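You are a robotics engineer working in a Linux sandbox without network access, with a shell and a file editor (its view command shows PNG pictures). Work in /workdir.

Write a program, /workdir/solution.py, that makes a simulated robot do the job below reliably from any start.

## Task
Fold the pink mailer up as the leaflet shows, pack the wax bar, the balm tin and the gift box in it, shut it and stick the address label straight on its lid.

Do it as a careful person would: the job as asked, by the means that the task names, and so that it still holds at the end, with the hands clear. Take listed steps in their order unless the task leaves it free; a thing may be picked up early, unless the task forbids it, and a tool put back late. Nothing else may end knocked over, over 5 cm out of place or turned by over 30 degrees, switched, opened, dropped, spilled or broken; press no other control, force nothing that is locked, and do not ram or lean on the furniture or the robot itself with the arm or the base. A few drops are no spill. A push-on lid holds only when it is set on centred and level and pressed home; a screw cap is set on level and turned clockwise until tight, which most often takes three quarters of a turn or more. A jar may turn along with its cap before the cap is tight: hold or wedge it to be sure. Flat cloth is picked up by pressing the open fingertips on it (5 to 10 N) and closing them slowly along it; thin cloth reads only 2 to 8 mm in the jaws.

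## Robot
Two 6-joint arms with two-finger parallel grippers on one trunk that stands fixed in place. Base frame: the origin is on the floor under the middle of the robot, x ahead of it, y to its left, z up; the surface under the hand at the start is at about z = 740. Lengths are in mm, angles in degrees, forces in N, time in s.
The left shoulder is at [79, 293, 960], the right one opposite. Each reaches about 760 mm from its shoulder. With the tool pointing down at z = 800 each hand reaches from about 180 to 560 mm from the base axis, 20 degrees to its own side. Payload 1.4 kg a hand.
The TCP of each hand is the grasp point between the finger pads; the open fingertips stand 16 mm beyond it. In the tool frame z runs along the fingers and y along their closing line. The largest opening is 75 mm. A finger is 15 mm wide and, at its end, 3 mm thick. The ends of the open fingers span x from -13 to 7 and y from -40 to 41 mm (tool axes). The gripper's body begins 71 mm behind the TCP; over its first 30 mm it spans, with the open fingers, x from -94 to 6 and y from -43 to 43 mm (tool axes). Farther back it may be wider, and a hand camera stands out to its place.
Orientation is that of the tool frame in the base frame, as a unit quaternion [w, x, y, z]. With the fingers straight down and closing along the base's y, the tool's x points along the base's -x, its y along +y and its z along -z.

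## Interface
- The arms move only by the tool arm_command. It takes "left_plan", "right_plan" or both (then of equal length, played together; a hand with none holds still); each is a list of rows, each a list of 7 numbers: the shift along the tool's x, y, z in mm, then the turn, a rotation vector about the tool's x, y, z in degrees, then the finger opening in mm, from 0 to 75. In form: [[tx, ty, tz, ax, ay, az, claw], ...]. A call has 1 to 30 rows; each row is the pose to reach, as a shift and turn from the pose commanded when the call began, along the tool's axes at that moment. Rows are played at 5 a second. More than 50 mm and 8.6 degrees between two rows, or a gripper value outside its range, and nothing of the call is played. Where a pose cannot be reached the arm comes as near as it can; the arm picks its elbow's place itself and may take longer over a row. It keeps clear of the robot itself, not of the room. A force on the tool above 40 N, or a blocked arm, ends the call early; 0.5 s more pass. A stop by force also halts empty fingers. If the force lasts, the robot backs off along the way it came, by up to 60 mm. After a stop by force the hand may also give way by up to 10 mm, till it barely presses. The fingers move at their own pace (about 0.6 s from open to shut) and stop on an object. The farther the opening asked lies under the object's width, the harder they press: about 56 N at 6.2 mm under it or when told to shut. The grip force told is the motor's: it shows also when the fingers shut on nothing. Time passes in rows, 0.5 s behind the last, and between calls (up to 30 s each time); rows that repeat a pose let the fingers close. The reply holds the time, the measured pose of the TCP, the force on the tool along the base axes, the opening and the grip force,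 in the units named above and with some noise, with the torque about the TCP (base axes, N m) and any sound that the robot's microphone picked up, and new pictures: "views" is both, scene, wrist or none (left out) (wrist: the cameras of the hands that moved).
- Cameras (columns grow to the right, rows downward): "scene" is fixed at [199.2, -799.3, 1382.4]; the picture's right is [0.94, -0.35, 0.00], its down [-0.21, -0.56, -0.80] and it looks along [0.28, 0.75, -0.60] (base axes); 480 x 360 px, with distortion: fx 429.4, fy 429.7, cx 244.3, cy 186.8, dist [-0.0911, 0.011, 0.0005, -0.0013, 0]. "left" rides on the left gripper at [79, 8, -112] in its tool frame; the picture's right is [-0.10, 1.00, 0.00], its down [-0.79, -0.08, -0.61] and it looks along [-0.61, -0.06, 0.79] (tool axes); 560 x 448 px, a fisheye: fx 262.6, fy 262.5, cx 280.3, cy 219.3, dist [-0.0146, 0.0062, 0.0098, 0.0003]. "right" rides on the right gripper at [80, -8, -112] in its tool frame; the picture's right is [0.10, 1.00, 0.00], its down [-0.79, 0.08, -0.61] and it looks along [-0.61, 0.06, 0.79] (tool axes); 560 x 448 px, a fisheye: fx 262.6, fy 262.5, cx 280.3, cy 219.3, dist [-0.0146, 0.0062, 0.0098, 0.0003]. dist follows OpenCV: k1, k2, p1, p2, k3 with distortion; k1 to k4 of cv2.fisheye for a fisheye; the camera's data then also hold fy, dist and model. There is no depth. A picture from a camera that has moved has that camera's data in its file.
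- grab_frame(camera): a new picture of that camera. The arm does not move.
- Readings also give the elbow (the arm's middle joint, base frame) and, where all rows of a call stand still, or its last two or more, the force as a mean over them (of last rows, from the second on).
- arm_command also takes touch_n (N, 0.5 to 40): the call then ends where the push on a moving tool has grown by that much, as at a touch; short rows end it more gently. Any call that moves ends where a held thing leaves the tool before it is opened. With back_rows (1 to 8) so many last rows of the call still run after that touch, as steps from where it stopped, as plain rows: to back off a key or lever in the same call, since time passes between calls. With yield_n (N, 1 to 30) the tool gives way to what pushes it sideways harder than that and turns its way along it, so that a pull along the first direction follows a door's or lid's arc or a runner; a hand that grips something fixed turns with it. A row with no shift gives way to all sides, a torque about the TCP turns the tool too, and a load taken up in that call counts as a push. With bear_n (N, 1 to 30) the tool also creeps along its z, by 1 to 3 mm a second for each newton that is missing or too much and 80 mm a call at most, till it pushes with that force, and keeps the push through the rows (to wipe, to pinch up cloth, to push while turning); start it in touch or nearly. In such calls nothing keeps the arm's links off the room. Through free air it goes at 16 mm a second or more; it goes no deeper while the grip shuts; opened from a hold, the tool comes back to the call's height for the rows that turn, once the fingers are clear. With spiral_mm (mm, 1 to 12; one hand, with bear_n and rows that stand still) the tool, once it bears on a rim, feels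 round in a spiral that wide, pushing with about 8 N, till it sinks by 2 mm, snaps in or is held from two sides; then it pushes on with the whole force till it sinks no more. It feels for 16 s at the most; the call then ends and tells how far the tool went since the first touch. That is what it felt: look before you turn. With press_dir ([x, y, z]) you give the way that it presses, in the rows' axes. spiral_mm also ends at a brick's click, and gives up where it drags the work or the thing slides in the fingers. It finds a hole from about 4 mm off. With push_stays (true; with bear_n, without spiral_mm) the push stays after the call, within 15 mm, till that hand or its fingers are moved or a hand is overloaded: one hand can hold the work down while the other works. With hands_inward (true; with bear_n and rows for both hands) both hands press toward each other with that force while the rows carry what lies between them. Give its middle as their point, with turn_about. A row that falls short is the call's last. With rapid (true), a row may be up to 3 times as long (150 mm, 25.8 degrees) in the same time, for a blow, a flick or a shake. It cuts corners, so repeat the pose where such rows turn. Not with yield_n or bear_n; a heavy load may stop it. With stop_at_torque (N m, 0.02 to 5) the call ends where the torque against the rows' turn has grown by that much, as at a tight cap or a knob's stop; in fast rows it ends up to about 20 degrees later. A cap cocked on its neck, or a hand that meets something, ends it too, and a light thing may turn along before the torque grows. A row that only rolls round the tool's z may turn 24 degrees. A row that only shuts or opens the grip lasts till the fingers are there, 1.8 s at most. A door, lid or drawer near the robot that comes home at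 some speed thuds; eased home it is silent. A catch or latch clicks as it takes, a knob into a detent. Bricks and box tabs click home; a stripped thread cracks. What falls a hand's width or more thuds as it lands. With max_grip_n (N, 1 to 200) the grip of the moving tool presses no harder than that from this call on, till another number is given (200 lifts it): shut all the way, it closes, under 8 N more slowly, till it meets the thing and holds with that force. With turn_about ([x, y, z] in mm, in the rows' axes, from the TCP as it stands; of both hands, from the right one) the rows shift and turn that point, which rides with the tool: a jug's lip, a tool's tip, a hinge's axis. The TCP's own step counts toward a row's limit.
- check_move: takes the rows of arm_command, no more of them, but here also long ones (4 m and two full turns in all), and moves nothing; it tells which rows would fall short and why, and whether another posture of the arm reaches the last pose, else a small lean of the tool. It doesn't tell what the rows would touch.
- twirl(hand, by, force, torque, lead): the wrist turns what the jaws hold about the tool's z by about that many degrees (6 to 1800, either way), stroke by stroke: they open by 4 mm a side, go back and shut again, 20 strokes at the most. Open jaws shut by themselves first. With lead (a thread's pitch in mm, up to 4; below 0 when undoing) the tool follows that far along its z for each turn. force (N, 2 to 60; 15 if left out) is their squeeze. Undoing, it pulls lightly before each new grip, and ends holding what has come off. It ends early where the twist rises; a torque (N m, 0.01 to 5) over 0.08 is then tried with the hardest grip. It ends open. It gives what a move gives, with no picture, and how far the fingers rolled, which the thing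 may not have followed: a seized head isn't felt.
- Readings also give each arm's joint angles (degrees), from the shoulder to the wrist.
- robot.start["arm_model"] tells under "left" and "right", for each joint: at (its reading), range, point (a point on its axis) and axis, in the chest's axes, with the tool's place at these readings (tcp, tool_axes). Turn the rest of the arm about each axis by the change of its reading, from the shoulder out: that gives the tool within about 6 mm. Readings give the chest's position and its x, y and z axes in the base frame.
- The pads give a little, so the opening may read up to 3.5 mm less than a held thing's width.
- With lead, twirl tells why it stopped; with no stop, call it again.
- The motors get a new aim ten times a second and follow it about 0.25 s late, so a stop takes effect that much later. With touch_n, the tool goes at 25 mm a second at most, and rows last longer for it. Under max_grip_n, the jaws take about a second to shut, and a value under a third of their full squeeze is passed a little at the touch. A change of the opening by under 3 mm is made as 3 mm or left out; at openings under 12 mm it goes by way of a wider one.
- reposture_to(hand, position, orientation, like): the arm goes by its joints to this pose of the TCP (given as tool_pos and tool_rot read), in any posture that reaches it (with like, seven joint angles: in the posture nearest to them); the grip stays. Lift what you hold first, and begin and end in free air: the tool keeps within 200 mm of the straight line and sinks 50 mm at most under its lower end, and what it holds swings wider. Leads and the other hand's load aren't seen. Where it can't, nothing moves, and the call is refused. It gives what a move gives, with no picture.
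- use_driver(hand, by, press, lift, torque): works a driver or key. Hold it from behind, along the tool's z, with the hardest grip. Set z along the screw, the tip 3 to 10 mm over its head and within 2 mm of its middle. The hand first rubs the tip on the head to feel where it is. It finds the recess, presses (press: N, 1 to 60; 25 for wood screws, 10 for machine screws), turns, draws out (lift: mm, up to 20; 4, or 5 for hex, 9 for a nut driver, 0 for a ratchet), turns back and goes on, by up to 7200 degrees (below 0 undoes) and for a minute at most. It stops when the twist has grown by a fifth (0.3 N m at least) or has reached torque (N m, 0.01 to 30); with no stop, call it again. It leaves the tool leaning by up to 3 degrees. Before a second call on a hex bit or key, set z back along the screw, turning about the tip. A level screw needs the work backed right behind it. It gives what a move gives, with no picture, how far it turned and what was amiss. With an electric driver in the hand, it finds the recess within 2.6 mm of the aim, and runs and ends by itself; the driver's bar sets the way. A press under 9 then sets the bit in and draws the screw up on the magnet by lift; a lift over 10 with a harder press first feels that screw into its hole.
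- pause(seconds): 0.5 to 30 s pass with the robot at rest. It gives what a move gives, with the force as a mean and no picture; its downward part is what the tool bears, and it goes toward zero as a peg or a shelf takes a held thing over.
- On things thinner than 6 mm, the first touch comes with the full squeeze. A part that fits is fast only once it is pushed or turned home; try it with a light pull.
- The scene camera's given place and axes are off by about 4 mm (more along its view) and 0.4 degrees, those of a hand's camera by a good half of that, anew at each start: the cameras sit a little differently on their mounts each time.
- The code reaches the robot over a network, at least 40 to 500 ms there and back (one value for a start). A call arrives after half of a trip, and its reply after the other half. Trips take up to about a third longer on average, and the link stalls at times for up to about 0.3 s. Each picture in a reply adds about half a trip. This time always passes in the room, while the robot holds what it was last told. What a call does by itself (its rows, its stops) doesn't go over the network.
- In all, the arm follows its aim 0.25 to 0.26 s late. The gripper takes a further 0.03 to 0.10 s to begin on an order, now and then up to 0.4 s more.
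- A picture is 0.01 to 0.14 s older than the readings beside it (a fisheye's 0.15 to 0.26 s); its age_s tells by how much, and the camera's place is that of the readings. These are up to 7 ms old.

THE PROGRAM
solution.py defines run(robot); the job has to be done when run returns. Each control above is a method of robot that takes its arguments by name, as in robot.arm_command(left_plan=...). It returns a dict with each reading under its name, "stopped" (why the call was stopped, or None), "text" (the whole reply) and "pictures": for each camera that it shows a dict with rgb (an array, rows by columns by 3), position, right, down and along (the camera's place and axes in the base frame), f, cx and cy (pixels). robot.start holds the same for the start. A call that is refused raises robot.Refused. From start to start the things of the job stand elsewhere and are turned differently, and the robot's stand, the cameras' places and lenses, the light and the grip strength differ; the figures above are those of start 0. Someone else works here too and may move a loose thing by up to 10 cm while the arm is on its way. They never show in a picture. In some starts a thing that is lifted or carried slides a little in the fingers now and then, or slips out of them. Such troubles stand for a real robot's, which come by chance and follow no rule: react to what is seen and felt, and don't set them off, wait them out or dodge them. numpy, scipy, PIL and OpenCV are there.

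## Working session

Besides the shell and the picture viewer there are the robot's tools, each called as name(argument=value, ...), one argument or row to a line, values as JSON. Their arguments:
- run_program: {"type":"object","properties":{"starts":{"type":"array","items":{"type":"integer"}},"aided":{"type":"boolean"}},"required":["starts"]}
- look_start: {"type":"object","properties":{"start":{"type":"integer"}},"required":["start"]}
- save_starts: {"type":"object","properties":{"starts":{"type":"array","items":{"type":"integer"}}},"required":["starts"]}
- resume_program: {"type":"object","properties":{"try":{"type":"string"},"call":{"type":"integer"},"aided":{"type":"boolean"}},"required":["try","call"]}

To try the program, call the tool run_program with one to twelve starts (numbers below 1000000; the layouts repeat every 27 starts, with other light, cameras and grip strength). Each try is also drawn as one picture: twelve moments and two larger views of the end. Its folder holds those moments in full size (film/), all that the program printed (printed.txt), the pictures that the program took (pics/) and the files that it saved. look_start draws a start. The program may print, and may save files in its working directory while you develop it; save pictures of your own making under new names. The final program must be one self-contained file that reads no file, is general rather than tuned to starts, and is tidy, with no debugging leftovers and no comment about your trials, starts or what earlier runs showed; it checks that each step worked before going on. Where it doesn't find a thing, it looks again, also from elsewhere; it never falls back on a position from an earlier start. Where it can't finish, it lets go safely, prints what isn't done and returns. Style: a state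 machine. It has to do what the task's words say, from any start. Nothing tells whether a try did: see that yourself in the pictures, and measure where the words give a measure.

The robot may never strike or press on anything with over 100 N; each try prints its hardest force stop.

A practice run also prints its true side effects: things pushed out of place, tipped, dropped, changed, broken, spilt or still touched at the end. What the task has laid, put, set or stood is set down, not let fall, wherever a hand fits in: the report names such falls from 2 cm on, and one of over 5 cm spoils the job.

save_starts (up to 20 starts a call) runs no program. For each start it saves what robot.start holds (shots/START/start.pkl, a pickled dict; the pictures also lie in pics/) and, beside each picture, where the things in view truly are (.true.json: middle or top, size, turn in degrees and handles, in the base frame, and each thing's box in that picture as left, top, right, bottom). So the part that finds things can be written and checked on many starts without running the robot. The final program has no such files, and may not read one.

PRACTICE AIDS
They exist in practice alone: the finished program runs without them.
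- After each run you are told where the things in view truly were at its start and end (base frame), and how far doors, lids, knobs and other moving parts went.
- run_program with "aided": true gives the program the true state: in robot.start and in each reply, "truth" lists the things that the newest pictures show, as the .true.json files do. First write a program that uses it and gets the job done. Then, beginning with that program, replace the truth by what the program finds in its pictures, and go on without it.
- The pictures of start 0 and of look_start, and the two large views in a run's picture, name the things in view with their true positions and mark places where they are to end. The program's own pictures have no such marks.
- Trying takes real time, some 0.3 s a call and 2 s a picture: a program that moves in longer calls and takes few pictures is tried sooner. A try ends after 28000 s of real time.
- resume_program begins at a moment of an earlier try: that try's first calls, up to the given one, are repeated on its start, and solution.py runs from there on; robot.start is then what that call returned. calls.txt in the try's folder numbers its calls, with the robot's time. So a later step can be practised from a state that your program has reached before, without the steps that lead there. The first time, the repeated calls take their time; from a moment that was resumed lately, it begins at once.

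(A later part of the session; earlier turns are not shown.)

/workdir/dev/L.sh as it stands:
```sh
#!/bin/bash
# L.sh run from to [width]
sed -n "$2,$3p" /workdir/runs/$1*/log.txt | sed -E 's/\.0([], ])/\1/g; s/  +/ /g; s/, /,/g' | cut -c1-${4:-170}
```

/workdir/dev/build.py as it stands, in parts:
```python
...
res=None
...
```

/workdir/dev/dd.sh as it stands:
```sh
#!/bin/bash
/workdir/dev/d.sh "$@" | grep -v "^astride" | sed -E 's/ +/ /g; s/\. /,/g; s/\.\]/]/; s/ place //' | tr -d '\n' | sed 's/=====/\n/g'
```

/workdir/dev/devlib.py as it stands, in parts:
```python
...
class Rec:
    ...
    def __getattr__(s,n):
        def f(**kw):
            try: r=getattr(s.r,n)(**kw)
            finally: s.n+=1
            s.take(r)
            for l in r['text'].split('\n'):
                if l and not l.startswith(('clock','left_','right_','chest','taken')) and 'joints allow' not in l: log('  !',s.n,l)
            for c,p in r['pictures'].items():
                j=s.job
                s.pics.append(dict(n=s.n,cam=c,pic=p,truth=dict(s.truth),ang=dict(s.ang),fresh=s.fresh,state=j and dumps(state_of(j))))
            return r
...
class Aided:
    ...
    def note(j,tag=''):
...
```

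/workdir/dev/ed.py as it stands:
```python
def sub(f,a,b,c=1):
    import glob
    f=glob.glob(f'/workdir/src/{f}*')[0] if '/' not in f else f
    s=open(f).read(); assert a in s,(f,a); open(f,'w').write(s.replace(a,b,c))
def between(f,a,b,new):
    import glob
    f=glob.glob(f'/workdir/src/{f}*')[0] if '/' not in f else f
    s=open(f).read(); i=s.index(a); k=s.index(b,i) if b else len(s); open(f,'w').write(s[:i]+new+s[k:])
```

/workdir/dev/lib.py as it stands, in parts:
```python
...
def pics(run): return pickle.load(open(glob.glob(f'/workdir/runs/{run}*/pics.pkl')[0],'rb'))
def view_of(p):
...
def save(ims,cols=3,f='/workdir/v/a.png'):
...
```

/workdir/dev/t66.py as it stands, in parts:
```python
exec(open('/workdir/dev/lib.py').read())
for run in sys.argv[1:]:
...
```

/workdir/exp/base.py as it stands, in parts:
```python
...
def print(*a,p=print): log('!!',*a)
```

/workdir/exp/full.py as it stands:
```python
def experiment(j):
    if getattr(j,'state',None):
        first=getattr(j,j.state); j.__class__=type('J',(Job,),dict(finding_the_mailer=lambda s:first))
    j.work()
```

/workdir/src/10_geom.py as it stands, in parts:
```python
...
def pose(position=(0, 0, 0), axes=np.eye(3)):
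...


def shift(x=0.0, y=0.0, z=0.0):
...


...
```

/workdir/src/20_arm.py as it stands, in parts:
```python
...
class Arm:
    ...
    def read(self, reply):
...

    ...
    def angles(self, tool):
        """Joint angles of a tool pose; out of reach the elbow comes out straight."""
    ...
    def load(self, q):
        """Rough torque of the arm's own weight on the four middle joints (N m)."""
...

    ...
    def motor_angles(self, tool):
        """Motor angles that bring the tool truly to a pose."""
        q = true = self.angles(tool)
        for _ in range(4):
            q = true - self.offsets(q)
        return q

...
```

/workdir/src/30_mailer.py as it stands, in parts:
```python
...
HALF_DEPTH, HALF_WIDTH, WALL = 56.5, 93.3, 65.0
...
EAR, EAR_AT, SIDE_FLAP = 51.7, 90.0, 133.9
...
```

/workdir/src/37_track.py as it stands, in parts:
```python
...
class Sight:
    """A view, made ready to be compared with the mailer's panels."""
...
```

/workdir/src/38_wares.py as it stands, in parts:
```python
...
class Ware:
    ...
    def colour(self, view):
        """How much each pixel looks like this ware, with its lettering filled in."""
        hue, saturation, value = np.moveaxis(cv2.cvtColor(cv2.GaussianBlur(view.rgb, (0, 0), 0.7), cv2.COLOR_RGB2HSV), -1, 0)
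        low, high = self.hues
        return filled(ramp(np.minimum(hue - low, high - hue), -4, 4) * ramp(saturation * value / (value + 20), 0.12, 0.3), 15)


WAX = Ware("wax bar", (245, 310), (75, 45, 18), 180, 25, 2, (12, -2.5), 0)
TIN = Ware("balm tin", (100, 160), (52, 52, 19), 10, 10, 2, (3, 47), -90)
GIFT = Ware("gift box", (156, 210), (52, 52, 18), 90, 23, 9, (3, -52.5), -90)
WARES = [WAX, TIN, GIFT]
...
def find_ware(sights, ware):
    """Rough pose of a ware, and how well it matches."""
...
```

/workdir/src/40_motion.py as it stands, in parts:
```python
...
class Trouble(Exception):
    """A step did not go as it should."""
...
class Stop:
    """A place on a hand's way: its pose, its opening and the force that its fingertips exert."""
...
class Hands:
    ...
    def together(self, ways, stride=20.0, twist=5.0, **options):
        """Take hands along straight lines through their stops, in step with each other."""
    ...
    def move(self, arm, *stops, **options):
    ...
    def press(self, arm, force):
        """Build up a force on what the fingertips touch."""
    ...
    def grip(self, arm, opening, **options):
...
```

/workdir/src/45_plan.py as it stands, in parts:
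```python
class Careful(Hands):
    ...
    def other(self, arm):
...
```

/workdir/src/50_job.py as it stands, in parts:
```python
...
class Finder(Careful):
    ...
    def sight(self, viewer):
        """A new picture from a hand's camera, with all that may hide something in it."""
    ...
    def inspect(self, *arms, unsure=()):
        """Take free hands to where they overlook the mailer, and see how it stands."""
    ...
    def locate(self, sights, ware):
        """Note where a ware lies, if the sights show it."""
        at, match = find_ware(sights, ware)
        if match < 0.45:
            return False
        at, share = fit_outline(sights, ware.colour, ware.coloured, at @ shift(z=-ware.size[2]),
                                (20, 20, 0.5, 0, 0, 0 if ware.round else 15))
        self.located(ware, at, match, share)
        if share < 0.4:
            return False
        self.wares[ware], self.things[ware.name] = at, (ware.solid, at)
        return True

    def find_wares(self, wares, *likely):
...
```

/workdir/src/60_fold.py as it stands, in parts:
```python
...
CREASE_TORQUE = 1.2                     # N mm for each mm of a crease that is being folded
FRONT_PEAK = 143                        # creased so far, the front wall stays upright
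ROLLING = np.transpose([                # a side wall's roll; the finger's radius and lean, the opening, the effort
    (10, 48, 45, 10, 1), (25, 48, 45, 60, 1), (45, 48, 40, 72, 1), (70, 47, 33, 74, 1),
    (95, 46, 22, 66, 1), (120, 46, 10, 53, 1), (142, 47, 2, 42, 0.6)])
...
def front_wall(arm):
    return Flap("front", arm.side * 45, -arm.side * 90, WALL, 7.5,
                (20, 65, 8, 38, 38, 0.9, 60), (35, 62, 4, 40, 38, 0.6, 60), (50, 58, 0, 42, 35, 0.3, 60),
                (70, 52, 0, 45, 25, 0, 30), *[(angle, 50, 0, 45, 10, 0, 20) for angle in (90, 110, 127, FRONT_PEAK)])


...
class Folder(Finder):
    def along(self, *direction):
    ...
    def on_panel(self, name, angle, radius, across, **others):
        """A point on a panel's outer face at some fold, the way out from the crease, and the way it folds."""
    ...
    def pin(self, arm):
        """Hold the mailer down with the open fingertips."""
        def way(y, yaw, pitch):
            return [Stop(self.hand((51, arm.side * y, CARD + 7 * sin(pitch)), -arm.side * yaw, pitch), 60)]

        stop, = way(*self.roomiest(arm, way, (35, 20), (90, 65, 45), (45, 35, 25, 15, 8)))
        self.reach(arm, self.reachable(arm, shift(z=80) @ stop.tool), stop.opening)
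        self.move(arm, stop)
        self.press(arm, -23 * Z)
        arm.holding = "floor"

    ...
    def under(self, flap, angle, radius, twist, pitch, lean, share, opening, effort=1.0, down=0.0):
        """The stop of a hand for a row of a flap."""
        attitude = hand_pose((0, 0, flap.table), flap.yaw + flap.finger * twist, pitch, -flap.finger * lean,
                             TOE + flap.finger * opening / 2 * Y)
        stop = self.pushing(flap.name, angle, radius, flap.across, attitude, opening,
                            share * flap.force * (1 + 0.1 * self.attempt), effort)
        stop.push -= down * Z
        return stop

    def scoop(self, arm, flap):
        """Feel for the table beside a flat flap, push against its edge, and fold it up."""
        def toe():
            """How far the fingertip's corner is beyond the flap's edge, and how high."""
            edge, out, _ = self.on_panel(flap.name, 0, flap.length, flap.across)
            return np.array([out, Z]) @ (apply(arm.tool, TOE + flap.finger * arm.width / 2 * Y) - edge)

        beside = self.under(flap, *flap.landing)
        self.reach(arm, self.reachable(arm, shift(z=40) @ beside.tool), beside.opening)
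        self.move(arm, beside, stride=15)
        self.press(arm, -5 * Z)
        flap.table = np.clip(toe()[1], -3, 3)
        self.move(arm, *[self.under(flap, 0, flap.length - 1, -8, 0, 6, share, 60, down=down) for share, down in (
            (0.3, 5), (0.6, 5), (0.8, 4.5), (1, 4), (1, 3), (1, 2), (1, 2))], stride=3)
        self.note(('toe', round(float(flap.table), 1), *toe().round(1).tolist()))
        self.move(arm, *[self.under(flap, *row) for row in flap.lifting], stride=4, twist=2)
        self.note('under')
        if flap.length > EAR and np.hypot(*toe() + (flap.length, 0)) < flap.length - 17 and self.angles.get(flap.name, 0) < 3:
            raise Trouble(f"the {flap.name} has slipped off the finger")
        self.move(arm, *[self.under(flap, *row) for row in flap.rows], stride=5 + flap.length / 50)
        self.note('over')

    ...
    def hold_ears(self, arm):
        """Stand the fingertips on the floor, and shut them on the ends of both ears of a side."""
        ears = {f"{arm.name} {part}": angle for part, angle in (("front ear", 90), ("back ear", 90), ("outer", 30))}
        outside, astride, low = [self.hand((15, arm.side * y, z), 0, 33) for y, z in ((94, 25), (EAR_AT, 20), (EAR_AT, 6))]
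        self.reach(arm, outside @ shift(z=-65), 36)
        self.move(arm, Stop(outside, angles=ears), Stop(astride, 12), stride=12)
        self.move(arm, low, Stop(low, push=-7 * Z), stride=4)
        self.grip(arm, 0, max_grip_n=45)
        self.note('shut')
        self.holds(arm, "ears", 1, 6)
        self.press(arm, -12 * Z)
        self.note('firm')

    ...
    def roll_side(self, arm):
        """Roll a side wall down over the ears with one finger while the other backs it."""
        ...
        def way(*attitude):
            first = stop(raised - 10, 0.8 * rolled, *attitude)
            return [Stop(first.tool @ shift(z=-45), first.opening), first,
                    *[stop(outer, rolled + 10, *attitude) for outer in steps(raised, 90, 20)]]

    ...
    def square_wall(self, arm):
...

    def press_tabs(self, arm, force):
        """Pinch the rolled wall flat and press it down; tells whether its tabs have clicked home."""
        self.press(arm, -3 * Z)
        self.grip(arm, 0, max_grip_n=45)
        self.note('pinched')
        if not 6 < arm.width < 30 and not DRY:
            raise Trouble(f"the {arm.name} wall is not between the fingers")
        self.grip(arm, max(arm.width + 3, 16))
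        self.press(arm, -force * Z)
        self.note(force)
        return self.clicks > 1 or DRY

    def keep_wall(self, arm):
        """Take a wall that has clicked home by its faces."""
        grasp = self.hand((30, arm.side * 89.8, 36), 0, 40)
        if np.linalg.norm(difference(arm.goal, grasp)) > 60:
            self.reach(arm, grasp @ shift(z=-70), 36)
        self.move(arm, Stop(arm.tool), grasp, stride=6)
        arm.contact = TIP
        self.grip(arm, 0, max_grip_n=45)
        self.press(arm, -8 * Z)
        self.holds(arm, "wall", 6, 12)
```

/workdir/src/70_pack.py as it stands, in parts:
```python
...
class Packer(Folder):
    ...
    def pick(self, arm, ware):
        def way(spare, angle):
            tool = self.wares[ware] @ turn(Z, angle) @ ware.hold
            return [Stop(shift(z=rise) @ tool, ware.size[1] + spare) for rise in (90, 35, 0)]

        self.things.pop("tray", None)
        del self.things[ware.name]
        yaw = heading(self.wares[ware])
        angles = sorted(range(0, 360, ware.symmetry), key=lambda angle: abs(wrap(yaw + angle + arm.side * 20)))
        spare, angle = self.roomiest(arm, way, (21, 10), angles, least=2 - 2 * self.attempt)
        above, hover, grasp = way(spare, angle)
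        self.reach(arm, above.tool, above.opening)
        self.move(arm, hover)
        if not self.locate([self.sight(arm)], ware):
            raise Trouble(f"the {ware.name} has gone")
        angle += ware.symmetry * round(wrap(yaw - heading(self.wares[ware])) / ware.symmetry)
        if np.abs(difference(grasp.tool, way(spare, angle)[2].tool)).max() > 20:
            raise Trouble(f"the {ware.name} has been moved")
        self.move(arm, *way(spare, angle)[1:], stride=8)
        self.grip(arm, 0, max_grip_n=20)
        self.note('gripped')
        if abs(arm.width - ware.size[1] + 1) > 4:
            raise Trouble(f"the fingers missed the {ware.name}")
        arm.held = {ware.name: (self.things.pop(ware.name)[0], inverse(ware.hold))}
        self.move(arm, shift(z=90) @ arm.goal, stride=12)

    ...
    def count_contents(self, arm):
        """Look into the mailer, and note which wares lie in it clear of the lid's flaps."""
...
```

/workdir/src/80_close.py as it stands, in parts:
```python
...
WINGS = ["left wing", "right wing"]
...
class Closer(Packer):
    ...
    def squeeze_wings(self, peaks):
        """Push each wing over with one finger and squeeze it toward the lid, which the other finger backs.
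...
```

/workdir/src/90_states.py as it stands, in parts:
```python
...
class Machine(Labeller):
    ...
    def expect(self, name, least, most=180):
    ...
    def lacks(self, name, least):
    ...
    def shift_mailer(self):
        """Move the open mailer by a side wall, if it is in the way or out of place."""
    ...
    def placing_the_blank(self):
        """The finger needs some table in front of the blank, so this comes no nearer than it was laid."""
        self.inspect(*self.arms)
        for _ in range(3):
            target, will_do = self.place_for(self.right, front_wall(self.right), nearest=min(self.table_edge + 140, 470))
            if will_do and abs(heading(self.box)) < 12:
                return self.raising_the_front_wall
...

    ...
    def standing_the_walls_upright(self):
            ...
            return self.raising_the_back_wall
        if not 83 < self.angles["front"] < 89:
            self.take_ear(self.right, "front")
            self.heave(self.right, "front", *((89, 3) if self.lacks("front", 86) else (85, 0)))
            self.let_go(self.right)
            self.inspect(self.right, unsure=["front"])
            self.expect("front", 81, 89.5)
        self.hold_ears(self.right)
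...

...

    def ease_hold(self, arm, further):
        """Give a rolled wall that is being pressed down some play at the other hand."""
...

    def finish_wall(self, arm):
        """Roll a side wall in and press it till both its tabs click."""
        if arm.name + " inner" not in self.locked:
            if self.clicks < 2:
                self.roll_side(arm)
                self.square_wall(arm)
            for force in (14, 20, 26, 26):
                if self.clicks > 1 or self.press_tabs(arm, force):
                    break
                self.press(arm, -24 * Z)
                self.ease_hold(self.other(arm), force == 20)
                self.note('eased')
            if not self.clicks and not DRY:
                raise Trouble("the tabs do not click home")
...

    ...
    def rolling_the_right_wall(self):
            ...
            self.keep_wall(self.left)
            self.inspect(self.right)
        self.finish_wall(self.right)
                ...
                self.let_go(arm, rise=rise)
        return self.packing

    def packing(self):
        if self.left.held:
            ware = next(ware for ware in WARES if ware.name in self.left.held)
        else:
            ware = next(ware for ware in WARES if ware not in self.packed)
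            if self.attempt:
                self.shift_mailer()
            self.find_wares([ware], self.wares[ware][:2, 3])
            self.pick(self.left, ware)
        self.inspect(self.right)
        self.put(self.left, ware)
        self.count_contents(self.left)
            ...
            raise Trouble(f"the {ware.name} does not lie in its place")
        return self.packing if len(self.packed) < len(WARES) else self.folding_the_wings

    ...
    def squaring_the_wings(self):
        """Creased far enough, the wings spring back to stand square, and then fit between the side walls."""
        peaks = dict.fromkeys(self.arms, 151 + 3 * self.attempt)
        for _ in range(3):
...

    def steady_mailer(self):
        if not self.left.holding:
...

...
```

```bash
cd /workdir && grep -n "RO=" runs/114_start8/log.txt | sed -n '1,12p' | grep -o "^[0-9]*:\[[0-9]*\] [a-z]*\|RO=[-0-9/]*" | tr '\n' ' '; echo; dev/L.sh 114_start8 94 96; dev/L.sh 114_start8 104 122 120;  echo; dev/L.sh 114_start11 12 20 130; echo;  dev/L.sh 114_start11 140 159 110; echo; dev/L.sh 114_start12 17 45 125
```

```text
59:[179] under RO=3 60:[181] over RO=95 61:[185] seen RO=45 65:[193] gripped RO=45 74:[209] seen RO=40 77:[212] gripped RO=39 80:[223] shut RO=17 82:[230] seen RO=17/17 97:[261] upright RO=90 108:[271] seen RO=46 167:[313] seen RO=83/90 
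[259] seen (415,-12,2) [ 1. -1.5 0. ] sh0.98 LO=90/90 LT=90/90 LI=90/90 RFE=84 RBE=81
== mark rolling_the_right_wall 259 t 608.0
 roll_side (16,20) [(-4,'finger -1','feeder',1),(0,'plate','feeder',1),(11,'tip -1','feeder',0)]
 ! 266 stops so far: 1,the hardest at 40 N
 ! 267 stops so far: 1,the hardest at 40 N
 ! 268 stops so far: 1,the hardest at 40 N
 ! 269 stops so far: 1,the hardest at 40 N
[271] seen (423,-6,4) [ 1.7 -0.8 -0.4] sh0.96 RO=46
== mark rolling_the_right_wall+ 271 t 636.0
 roll_side (48,32) []
 ! 272 stops so far: 1,the hardest at 40 N
 ! 273 stops so far: 1,the hardest at 40 N
[273] upright [421,-7,742] 4 0 front=88.3 back=86 RT=8 RI=6 | l (32,90,41) (7,5,5) F(-1,1,13) w9 r (30,-92,115) (-2,1,-2
 ! 274 stops so far: 1,the hardest at 40 N
[274] rolled [421,-7,741] 4 0 RT=98 RI=42 | r (31,-75,36) (-1,3,0) F(-1,0,3) w42
 ! 275 stops so far: 1,the hardest at 40 N
 ! 276 stops so far: 1,the hardest at 40 N
[276] squared RI=54 | r (32,-77,19) (-2,-1,-1) F(-1,0,27) w38
 ! 277 stops so far: 1,the hardest at 40 N
 ! 278 stops so far: 1,the hardest at 40 N
 ! 279 stops so far: 1,the hardest at 40 N
 ! 280 stops so far: 1,the hardest at 40 N

== mark raising_the_front_wall 54 t 113.9
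[59] seen (440,-53,9) [-0.5 1.9 -0.2] sh1.00 
[63] ('toe',0.8,0.3,-0.0) [442,-55,741] 9 0 | l (46,29,4) (-5,-4,-4) F(3,-1,24) w60 r (-93,-57,3) (-1,-2,-1) F(-8,-1,-1) w60
[65] under [443,-55,741] 10 0 | r (-40,-46,67) (54,0,45) F(-2,1,-1) w60
!! Trouble while raising the front wall: the front has slipped off the finger.
[72] seen (443,-54,10) [ 0.6 0.8 -0.1] sh1.00 
== mark raising_the_front_wall+ 72 t 160.2
== mark placing_the_blank+ 74 t 168.6
[77] seen (443,-54,10) [ 0.9 0.6 -0. ] sh0.99 

 at balm (-11,279,4) 0.8 1 [ 2.5 -1.3 0.6 -0. ] 0
[378] gripped back=89.4 | l (-14,276,8) (-1,-4,-1) F(-1,0,1) w51
[380] seen (431,-1,1) [1.4 1.5 0.1] sh0.98 
[383] seen (430,-3,1) [ 0.8 -0.1 0.1] sh0.99 
 at balm (3,47,92) [ 0.7 -0.3 1. 0. 0.4 -0. ] 0.83 [ 0. -1.8 -1.2 -0. ] 2
[387] lowered | l (0,59,10) (-3,-1,-3) F(-1,0,1) w50
 ware balm (0,58,16) 2
[388] down | l (0,50,7) (-3,1,-1) F(0,0,5) w50
 ware balm (0,49,13) 2
 at wax (4,-3,4) 0.83 0.96 [-1.5 -2.2 0.6 -0.1] 0
!! Trouble while packing: the balm tin does not lie in its place.
[399] seen (430,-2,1) [0.7 0.8 0.1] sh0.98 
== mark packing1+ 399 t 1021.8
[401] seen (430,-2,0) [0.4 0.8 0. ] sh0.98 
 place [440. 22. 0. 18. 9.]
[406] carried [435,21,741] 1 0 | l (-25,149,175) (0,-1,0) F(-2,-1,-1) w74 r (-29,-87,55) (-5,0,0) F(-2,-2,15) 
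[412] seen (434,27,1) [ 0.6 0.2 -0.3] sh0.98 
 at balm (1,46,4) 0.79 1 [ 1. -2.5 1.4 -0. ] 0
 pick (10,280) [(7,'finger 1','lid',2)]
!! Trouble while packing: the balm tin has gone.

[67] seen (404,-53,4) [-0.2 0.3 -0. ] sh0.99 
 place [410. -42. 0. 14. 16.]
== mark raising_the_front_wall 67 t 120.5
[72] seen (404,-51,3) [-0. 1.6 -0.2] sh1.00 
[76] ('toe',0.4,1,-0.4) [404,-53,741] 4 0 | l (48,34,3) (-3,0,-5) F(2,-2,24) w60 r (-94,-55,2) (-2,0,-1) F(-7,0,-1) w60
[78] under [409,-52,741] 6 0 | l (50,36,2) (-1,2,-6) F(2,-1,25) w60 r (-43,-42,67) (52,5,45) F(0,1,-2) w60
[79] over | r (6,-60,27) (13,-11,-4) F(-2,1,0) w21
[85] seen (409,-51,6) [0.2 1.3 0.1] sh1.00 
!! Trouble while raising the front wall: the front stands at -1 degrees.
[87] seen (410,-51,6) [1.1 1.6 0.3] sh1.00 
== mark raising_the_front_wall+ 87 t 166.8
== mark placing_the_blank+ 89 t 174.2
[92] seen (410,-52,6) [1. 0. 0.] sh0.99 
 place [410. -42. 0. 15. 16.]
== mark raising_the_front_wall++ 92 t 178.0
[97] seen (410,-52,6) [1.3 0.5 0. ] sh1.00 
[101] ('toe',0.5,1.2,-0.5) [410,-51,741] 7 0 | l (50,34,5) (-1,-1,-3) F(4,-1,24) w60 r (-93,-56,2) (-1,-1,-1) F(-8,-1,-1) w62
[103] under [413,-51,741] 8 0 front=0.7 | l (51,36,4) (0,1,-4) F(2,0,25) w60 r (-36,-44,72) (58,2,49) F(-2,0,-2) w61
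[104] over | r (6,-59,26) (13,-10,-4) F(-1,0,0) w21
[110] seen (414,-49,8) [0.9 1.8 0. ] sh1.00 
!! Trouble while raising the front wall: the front stands at -0 degrees.
[112] seen (414,-49,8) [1.3 2.1 0.2] sh1.00 
== mark raising_the_front_wall+++ 112 t 223.9
== mark placing_the_blank++ 114 t 230.5
[117] seen (414,-50,8) [ 1. 0.4 -0. ] sh0.99 
 place [ 420. -146. 0. 16. 4.]
== mark raising_the_front_wall++++ 117 t 234.3
[122] seen (414,-50,8) [0.7 1. 0. ] sh1.00 
[126] ('toe',0.5,1.8,-0.3) [414,-51,741] 8 0 | l (48,34,2) (-4,0,-6) F(1,-1,25) w60 r (-94,-56,2) (-2,0,-1) F(-9,-1,-1) w61
```

```bash
cd /workdir && sed -i "s/'chest','taken'))/'chest','taken','stops so'))/" dev/devlib.py && sed -n 41,80p src/38_wares.py && python3 - <<'E'
exec(open('/workdir/dev/lib.py').read())
P=[p for p in pics('114_start11') if p['cam']=='left' and (388<p['n']<396 or 414<p['n']<421)]; ims=[]
for p in P:
    v,st=view_of(p); s=Sight(v,[]); print(p['n'],find_ware([s],TIN)[1])
    ims.append(np.vstack([v.rgb.astype(np.uint8)[60:330,130:430],np.repeat((255*TIN.colour(v)).astype(np.uint8)[60:330,130:430,None],3,2)]))
save(ims,5)
E
dev/L.sh 114_start9 14 36 110; dev/L.sh 114_start6 188 228 105 | grep -v ware
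```

```text
def filled(image, size):
    return cv2.morphologyEx(image.astype(np.float32), cv2.MORPH_CLOSE, cv2.getStructuringElement(cv2.MORPH_ELLIPSE, (size, size)))


def paper(view):
    """How much each pixel looks like white paper, with the print filled in."""
    low, high = view.rgb.min(-1), view.rgb.max(-1)
    return filled(ramp(low, 90, 170) * ramp(low / (high + 1), 0.66, 0.86), 7)


def find_ware(sights, ware):
    """Rough pose of a ware, and how well it matches."""
    def top(size):
        return [ware.coloured * size]

    return find_flat([(sight.view, ware.colour(sight.view) * (sight.free > 1e3)) for sight in sights],
                     [(top(1.6), -0.3), (top(1.25), 0), (top(1), 1)], TRAY_Z + ware.size[2], range(0, ware.symmetry, 10))


def find_feeder(sights):
    """Rough pose of the white label on the dark feeder, and how well it matches."""
    def votes(view):
        dark = (view.light < 125) & (view.rgb[..., 2] > 0.85 * view.rgb[..., 0])
        return np.where(paper(view) > 0.5, 1, -1.0 * dark)

    top = FEEDER.corners[ConvexHull(FEEDER.corners[:, :2]).vertices]
    return find_flat([(sight.view, votes(sight.view) * (sight.free > 1e3)) for sight in sights],
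                     [([top], -0.5), ([LABEL_CORNERS], 1)], FEEDER_Z, range(-90, 91, 5))


def find_stand(sights, box):
    """The foot of the leaflet's stand, where the tan table behind the blank gives way to paper, and how clear it is."""
    xs, ys = np.arange(220, 480, 2.0), np.arange(-220, 221, 8.0)
    frames = [on_table(*box[:2, 3], yaw) for yaw in range(-30, 31, 2)]
    points = np.vstack([apply(frame, np.array([(x, y, 0) for y in ys for x in xs])) for frame in frames])
    rises = []
    for sight in sights:
        view, pixels = sight.view, sight.view.project(points)
        red, _, blue = np.moveaxis(np.log(view.rgb + 10), -1, 0)
392 0.4468015
417 0.22818317
[59] ('steer',[1.8,2.8,-6.9],[3.4,-0.1,-6.4]) | l (3,165,5) (-2,4,0) F(-2,-1,9) w0 r (82,-81,4) (2,6,-1) F(-3,
[60] ('steer',[1.8,2.3,-7],[3.1,-0.6,-5.7]) [376,56,742] -7 0 | l (3,166,4) (-2,4,-1) F(-1,-1,8) w0 r (97,-90,
[61] ('steer',[1.8,1.8,-7],[1.7,0.2,-5]) [376,56,741] -7 0 | l (3,165,5) (-2,4,0) F(-1,-1,8) w0 r (95,-89,4) (
[61] dragged |
[67] seen (376,56,-8) [-0. -0.1 -0.2] sh0.99 
 place [390. 54. 0. -0. 15.]
[71] ('steer',[-3.7,-0.4,-7],[3.7,-0.3,-7]) [378,56,741] -2 0 | l (-16,140,4) (-11,1,-1) F(3,0,5) w0 r (34,-13
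[72] ('steer',[-2.9,-0.5,-7.5],[3.5,-0.4,-6.6]) | l (-17,140,4) (-12,1,-1) F(1,1,4) w0 r (34,-138,3) (1,0,-2) 
[73] ('steer',[-2.1,-0.7,-8.1],[3.4,-0.5,-6.2]) [378,56,742] -2 0 | l (-16,140,5) (-11,2,0) F(0,0,4) w0 r (34,
[74] ('steer',[-1.4,-1,-8.7],[3.3,-0.5,-5.8]) [379,55,741] -2 0 | l (-16,140,4) (-11,1,-1) F(0,1,5) w0 r (35,-
[74] dragged |
[80] seen (379,55,-2) [-0.3 0.2 -0.1] sh0.99 
 place [390. 54. 0. 4. 15.]
[84] ('steer',[3.6,-0.8,-7],[3.7,-0.3,-7]) [392,55,741] 0 0 | l (22,139,5) (16,0,0) F(-3,0,4) w0 r (19,-142,4)
[85] ('steer',[2.3,-0.7,-5.7],[3.4,-0.2,-6.6]) | l (22,138,5) (16,-1,0) F(2,1,3) w0 r (19,-142,4) (3,-1,-1) F(
[86] ('steer',[0.9,-0.6,-4.4],[3.1,-0.1,-6.2]) [391,55,742] 1 0 | l (17,138,6) (11,-1,1) F(2,0,1) w0 r (29,-13
[87] ('steer',[0.7,-0.5,-4.3],[2.2,-0.4,-5.4]) [390,55,742] 1 0 | l (16,137,5) (10,-2,0) F(2,0,2) w0 r (29,-13
[87] dragged |
[93] seen (390,54,1) [-0.8 -0.2 -0.2] sh0.99 
!! Trouble while placing the blank: the blank does not come along.
[95] seen (390,54,1) [-0.9 -0.2 -0.2] sh0.99 
== mark placing_the_blank+ 95 t 206.6
[97] seen (390,54,1) [-0.9 -0.2 -0.2] sh0.99 
[448] tuck [434,-30,742] 5 0 back=89 tuck=67 | l (-23,84,56) (2,-4,1) F(0,-1,13) w9 r (-20,-51,207) (0,2,
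[453] seen (432,-26,4) [-1.3 1.7 -0.5] sh0.96 tuck=70
== mark tucking_the_flap_in 453 t 1097.7
[459] seen (432,-28,5) [-2.1 -0.1 0.2] sh0.97 RW=99/98
[461] ('steer',[0,0,0]) [433,-30,741] 5 0 lid=-2 LT=87 | l (-23,151,177) (1,-1,2) F(0,-1,-2) w75 r (56,-9
[462] ('steer',[0.1,0,-0.3]) back=89.4 | r (57,-8,197) (0,1,3) F(0,0,0) w62
[463] ('steer',[0.2,-0,-1.2]) back=90.1 lid=8 | r (52,-11,182) (1,-1,-1) F(-2,0,0) w62
[464] ('steer',[0.2,0,-1.7]) lid=16 | r (44,-9,173) (0,1,1) F(-2,0,1) w56
[465] ('steer',[0.3,-0.1,-2.4]) [433,-31,741] 4 0 back=91.2 lid=23 | r (39,-11,155) (4,-1,-6) F(-2,-1,1) 
[466] ('steer',[0.2,-0.3,-2]) [404,-34,741] -1 0 lid=18 | r (24,-15,137) (-2,-5,-13) F(-1,0,1) w43
[467] ('steer',[0.7,-0.1,-0.7]) [396,-34,741] -3 0 lid=11 | r (26,-13,141) (8,-3,2) F(3,-1,0) w46
[469] seen (396,-32,-2) [-0.4 -1.5 0.4] sh0.95 lid=13/11 tuck=65/67 LW=90/97 RW=90/98
!! Trouble while tucking the flap in: the tuck flap does not come along with the fingers.
[477] seen (387,-33,-4) [-4.4 -1.3 0.1] sh0.95 lid=6
== mark tucking_the_flap_in+ 477 t 1149.5
[479] seen (387,-32,-4) [-4.5 -1.1 0.2] sh0.95 
[481] ('steer',[0,0,0]) [391,-34,741] -4 0 lid=4 | l (-20,150,175) (0,0,0) F(2,-1,1) w75 r (39,-9,202) (0
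[482] ('steer',[-0.1,-0.2,0.2]) | r (38,-10,193) (-1,0,-1) F(0,1,0) w61
[483] ('steer',[0,-0.3,-0.3]) lid=8 tuck=69 | r (38,-10,181) (1,0,1) F(-2,0,1) w64
[484] ('steer',[0.1,-0.3,-1]) lid=13 tuck=78 | r (30,-11,168) (-2,-1,1) F(-2,0,1) w58
[485] ('steer',[0.5,-0.1,-1.9]) lid=17 tuck=92 | r (22,-9,158) (-4,1,2) F(-3,-1,3) w46
[486] ('steer',[1.1,-0.1,-2.6]) lid=21 tuck=100 | r (16,-9,149) (-6,1,1) F(-3,0,3) w46
[487] ('steer',[1.9,-0.1,-3.2]) lid=24 tuck=112 | r (13,-9,139) (-5,1,1) F(-1,0,5) w46
[489] seen (389,-30,-4) [-3. 1.6 0.3] sh0.97 lid=26/24 tuck=115/112
[490] lower lid=40 | r (-9,-14,119) (-4,-1,-3) F(0,1,4) w46
[492] seen (389,-31,-4) [-2.2 0.1 0.5] sh0.97 lid=41/40 tuck=110/113
[493] lower [395,-34,741] -4 0 | r (-5,-13,123) (0,-2,2) F(1,1,4) w42
[495] seen (393,-31,-4) [-2.8 -0.1 0.4] sh0.97 tuck=120/112
[496] lower [397,-36,741] -4 0 lid=73 tuck=106 | r (-33,-14,79) (-6,-3,-7) F(-1,1,4) w43
[498] seen (395,-33,-3) [-2.8 0.6 0.5] sh0.98 lid=75/73 tuck=118/106
[499] home lid=79 tuck=99 | r (-36,-6,84) (14,6,8) F(1,0,10) w74
[501] shut | r (-29,-10,81) (22,3,5) F(2,-1,12) w74
[506] seen (394,-34,-4) [-3.9 -1.2 -0.3] sh0.96 lid=82 tuck=96
== mark pressing_the_lid_shut 506 t 1215.4
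[510] shut back=90.7 lid=82 tuck=97 LW=95 RW=109 | r (-40,-6,79) (-11,-1,8) F(-1,-2,21) w0
[515] seen (394,-34,-4) [-3.6 -1.5 -0.2] sh0.97 
!! Trouble while pressing the lid shut: the lid stands at 84 degrees.
[517] seen (394,-34,-4) [-3.8 -1.8 -0.2] sh0.97 
```

View /workdir/v/a.png

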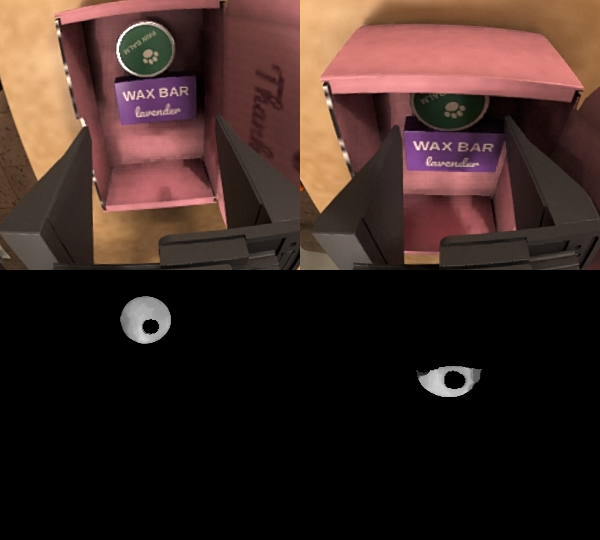

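```bash
cd /workdir && sed -n '/mark squaring/,$p' runs/114_start6/log.txt | grep -o "^\[[0-9]*\] [a-z]\+\|[LR]W=[0-9/]*\|ware .*\|lid=[0-9]*" | tr '\n' ' ' | sed 's/ware //g'; echo; sed -n '/mark packing0/,/mark squaring/p' runs/114_start6/log.txt | grep -o "ware .*"| tr '\n' ' ' | sed 's/ware //g'; python3 -c "
import json,glob
for t in json.load(open(glob.glob('/workdir/shots/0/pics/*scene*.true.json')[0])):
    if 'inside' in str(t): print(t)"
```

```text
lid= LW=105 RW=128 wax  (3,-1,12) 0 balm (-11,48,12) 0 gift (-13,-51,12) 0 RW=77 LW=121 RW=79 LW=136 [409] squeezed [414] seen LW=80/80 RW=75/72 [418] seen LW=125 RW=123 LW=133 RW=132 LW=158 RW=158 LW=165 RW=166 [426] squeezed [431] seen LW=98/97 RW=98/98 [437] seen RW=94/98 [442] turned lid= LW=97 RW=98 [448] tuck [453] seen [459] seen RW=99/98 lid= lid=8 lid=16 lid=23 lid=18 lid=11 [469] seen lid=13 LW=90/97 RW=90/98 [477] seen lid=6 [479] seen lid=4 lid=8 lid=13 lid=17 lid=21 lid=24 [489] seen lid=26 [490] lower lid=40 [492] seen lid=41 [493] lower [495] seen [496] lower lid=73 balm (-14,50,12) 0 [498] seen lid=75 [499] home lid=79 [501] shut [506] seen lid=82 [510] shut lid=82 LW=95 RW=109 wax  (4,1,12) 0 gift (-14,-47,12) 0 [515] seen [517] seen [521] shut lid=91 RW=133 wax  (5,6,12) 0 balm (-13,54,12) 0 gift (-12,-43,12) 0 [526] seen lid=90 [531] under LW=90 [532] gripped [540] seen [542] laid [546] out [563] seen 
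wax  (11,-3,14) 3 balm (2,57,17) 1 balm (-2,47,13) 0 gift (1,-59,16) 3 gift (1,-55,13) 2 wax  (6,-3,12) 0 balm (-8,47,12) 0 gift (-8,-53,12) 0 gift (-11,-53,12) 0 
```

```bash
cd /workdir && cat > /tmp/e.py <<'E'
exec(open('dev/ed.py').read())
between('90','    def ease_hold(','            if not self.clicks and not DRY:','''    def finish_wall(self, arm):
        """Roll a side wall in and press it till both its tabs click."""
        if arm.name + " inner" not in self.locked:
            if self.clicks < 2:
                self.roll_side(arm)
                self.square_wall(arm)
            for load, squeeze in ((4, 45), (10, 25), (14, 25), (18, 35), (8, 18), (24, 45), (12, 25)):
                if self.clicks < 2:
                    self.press_tabs(arm, load, squeeze)
''')
between('60','    def press_tabs(','    def keep_wall(','''    def press_tabs(self, arm, load, squeeze):
        """Pinch the rolled wall flat under a load: its tabs find their slots, and drop in when the fingers part."""
        self.press(arm, -load * Z)
        self.grip(arm, 0, max_grip_n=squeeze)
        self.note('pinched')
        if not 6 < arm.width < 30 and not DRY:
            raise Trouble(f"the {arm.name} wall is not between the fingers")
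        self.grip(arm, max(arm.width + 3, 16))
        self.press(arm, -max(load, 14) * Z)
        self.clicks += 2 * DRY
        self.note(load)

''')
sub('60','self.move(arm, low, Stop(low, push=-7 * Z), stride=4)','self.move(arm, Stop(astride, 7), low, Stop(low, push=-7 * Z), stride=4)')
sub('60','(10, 48, 45, 10, 1), (25','(10, 48, 45, 0, 1), (25')
sub('60','''            return [Stop(first.tool @ shift(z=-45), first.opening), first,
''','''            beside = pose(self.along(0, arm.side * (45 - attitude[1]) / 2.5, 0)) @ first.tool
            return [Stop(beside @ shift(z=-45), first.opening), Stop(beside, angles=first.angles), first,
''')
sub('38','0.12, 0.3), 15)','0.1, 0.23), 19)')
sub('50','if match < 0.45:','if match < 0.4:')
sub('38','(12, -2.5), 0)','(12, -1), 0)'); sub('38','(3, 47)','(3, 48)'); sub('38','(3, -52.5)','(3, -50.5)')
sub('70','''        if not self.locate([self.sight(arm)], ware):
''','''        if not self.locate([self.sight(arm)], ware) and abs((self.wares[ware] - self.box)[1, 3]) > HALF_WIDTH:
''')
between('90','    def packing(self):','        self.inspect(self.right)','''    def packing(self):
        if self.attempt and not self.left.held:
            self.shift_mailer()
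            self.count_contents(self.left)
        ware = next((ware for ware in WARES if ware not in self.packed), None)
        if ware is None:
            return self.folding_the_wings
        if not self.left.held:
            self.find_wares([ware], self.wares[ware][:2, 3])
            self.pick(self.left, ware)
''')
sub('90','        return self.packing if len(self.packed) < len(WARES) else self.folding_the_wings','        return self.packing')
sub('60','-arm.side * 90, WALL, 7.5,','-arm.side * 90, WALL, 9.0,')
sub('60','(1 + 0.1 * self.attempt)','(1 + 0.12 * self.attempt)')
sub('60','''        flap.table = np.clip(toe()[1], -3, 3)
''','''        flap.table = np.clip(toe()[1], -3, 3)
        pinning = self.other(arm)
        self.press(pinning, max(flap.force - 5.5, 0) * self.on_panel(flap.name, 0, 0, 0)[1] - PIN_FORCE * Z)
''')
between('60','        if flap.length > EAR and','        self.note(\'over\')','''        if flap.length > EAR and toe()[0] < -25 and self.angles.get(flap.name, 0) < 3:
            raise Trouble(f"the {flap.name} has slipped off the finger")
        self.together({arm: [self.under(flap, *row) for row in flap.rows],
                       pinning: [Stop(pinning.goal, push=pinning.push * (row[5], row[5], 1)) for row in flap.rows]},
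                      stride=5 + flap.length / 50)
''')
sub('60','self.press(arm, -23 * Z)','self.press(arm, -PIN_FORCE * Z)')
sub('60','FRONT_PEAK = 143','PIN_FORCE = 23\nFRONT_PEAK = 143')
sub('90','''        if not 83 < self.angles["front"] < 89:''','''        if not 84 < self.angles["front"] < 89:''')
sub('90','else (85, 0)))','else (87, 0)))')
sub('90','self.expect("front", 81, 89.5)','self.expect("front", 81, 93)')
between('90','        peaks = dict.fromkeys(self.arms, 151','    def steady_mailer','''        peaks = dict.fromkeys(self.arms, 150 + 3 * self.attempt)
        for _ in range(3):
            self.squeeze_wings(peaks)
            self.inspect(*self.arms, unsure=["lid", *WINGS])
            if not any(self.lacks(wing, 84) for wing in WINGS):
                return self.creasing_the_tuck_flap
            peaks = {arm: peak + 3 * self.lacks(arm.name + " wing", 84) for arm, peak in peaks.items()}
        raise Trouble("the wings do not stay square")

''')
sub('90','''        for _ in range(3):
            target, will_do''','''        for _ in range(4):
            target, will_do''')
E
python3 /tmp/e.py; grep -n "mark folding_the_wings" runs/114_start6/log.txt; sed -n '/mark folding_the_wings/,/\[414\]/p' runs/114_start6/log.txt | grep -v ware | sed -E 's/\.0([], ])/\1/g; s/  +/ /g; s/, /,/g; s/ F\([^)]*\)//g' | cut -c1-170; grep -h "under" runs/111_*/log.txt runs/113*/log.txt | grep -E "front=|O=" | grep -o "[lr] ([-0-9,]*) ([-0-9,]*)" | awk '{printf "%s ", $3}'
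```

```text
151:== mark folding_the_wings 384 t 891.4
== mark folding_the_wings 384 t 891.4
[387] seen (415,-7,-1) [-2.6 -1. -0.2] sh0.98 
 place [420. -10. 0. 18. 18.]
[390] astride [417,-9,742] -1 0 | l (99,121,122) (0,-1,-2) w20 r (97,-122,120) (-2,1,-4) w20
[393] turned [420,-6,741] 0 0 back=91.1 LW=57 RW=45 | l (11,107,128) (-2,5,-3) w2 r (11,-111,127) (-6,-2,-5) w2
[395] turned [422,-10,742] 3 0 LW=53 RW=60 | l (9,106,127) (-4,4,-4) w2 r (9,-105,126) (-4,-2,-6) w2
[401] seen (427,-8,2) [-0.9 -0.4 0.1] sh0.98 lid=-1 LW=55/54 RW=64/60
== mark squaring_the_wings 401 t 950.7
[405] ('steer',[0.1,-2,0],[-0.1,2,0]) [427,-31,741] 5 0 back=90.6 lid=-2 LW=105 RW=128 | l (35,53,140) (-2,-3,4) w47 r (38,-54,140) (0,3,4) w47
[406] ('steer',[0.3,-1.6,-0.3],[-0.1,1.7,-0.3]) [428,-41,741] 5 0 RW=77 | l (34,43,135) (-3,-1,-1) w44 r (35,-40,139) (-3,4,2) w44
[407] ('steer',[0.5,-1.4,-0.2],[0,1,-0.4]) [430,-40,741] 5 0 LW=121 RW=79 | l (39,35,135) (-2,0,-1) w36 r (45,-38,137) (4,-4,1) w36
[408] ('steer',[0.7,-1.4,-0.2],[-0.2,1.6,-0.6]) [430,-37,742] 7 0 LW=136 | l (42,31,135) (-1,0,-2) w31 r (48,-34,137) (5,-2,1) w34
[409] squeezed [430,-36,742] 7 0 |
[414] seen (429,-34,5) [-3.3 0.1 0.1] sh0.97 LW=80/80 RW=75/72
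(0,-6,-3) (1,1,1) (-1,0,-1) (0,-5,0) (5,-1,4) (1,2,2) (1,-2,0) (4,-3,4) (-1,-2,0) (-1,-4,-1) (-2,-2,0) (-5,-10,-5) (1,2,0) (1,0,0) (1,-2,0) (0,3,0) (-2,0,0) (2,-2,0) (3,-4,4) (3,1,2) (-2,-3,-1) (2,0,0) (1,-1,1) (1,-4,-2) (1,-1,3) (-1,0,-1) (0,-4,-1) (-1,0,1) (-1,-2,-1) 
```

```bash
cd /workdir && dev/dd.sh 8 13 | sed -E 's/\[[ 0-9,-]*\]//g' | cut -c1-420; python3 dev/build.py exp/full.py
```

```text
 8 DRAG sweep (30, 50) [(10, 'knuckles', 'o knuckles', 8), (11, 'camera', 'platform', 1)] SLIDE SLIDE heaved 47 heaved 88 take_ear (20,) [(9, 'tip -1', 'right outer', 1)] heaved 89squared card -1 plate/left top/l/0squared card -1 plate/right top/r/0('steer', [0.0, -2.0, 0.0], [0.0, 2.0, 0.0]) card -0 knuckles/tuck/r/0laid card -1 label/lid/r/0
 13 DRAG heaved 41 heaved 88 take_ear (20,) [(9, 'tip -1', 'right outer', 1)] heaved 89squared card -1 plate/left top/l/0squared card -1 plate/right top/r/0('steer', [0.0, -2.0, 0.0], [-0.0, 2.0, 0.0]) card -0 knuckles/tuck/r/0laid card -1 label/lid/r/0
```

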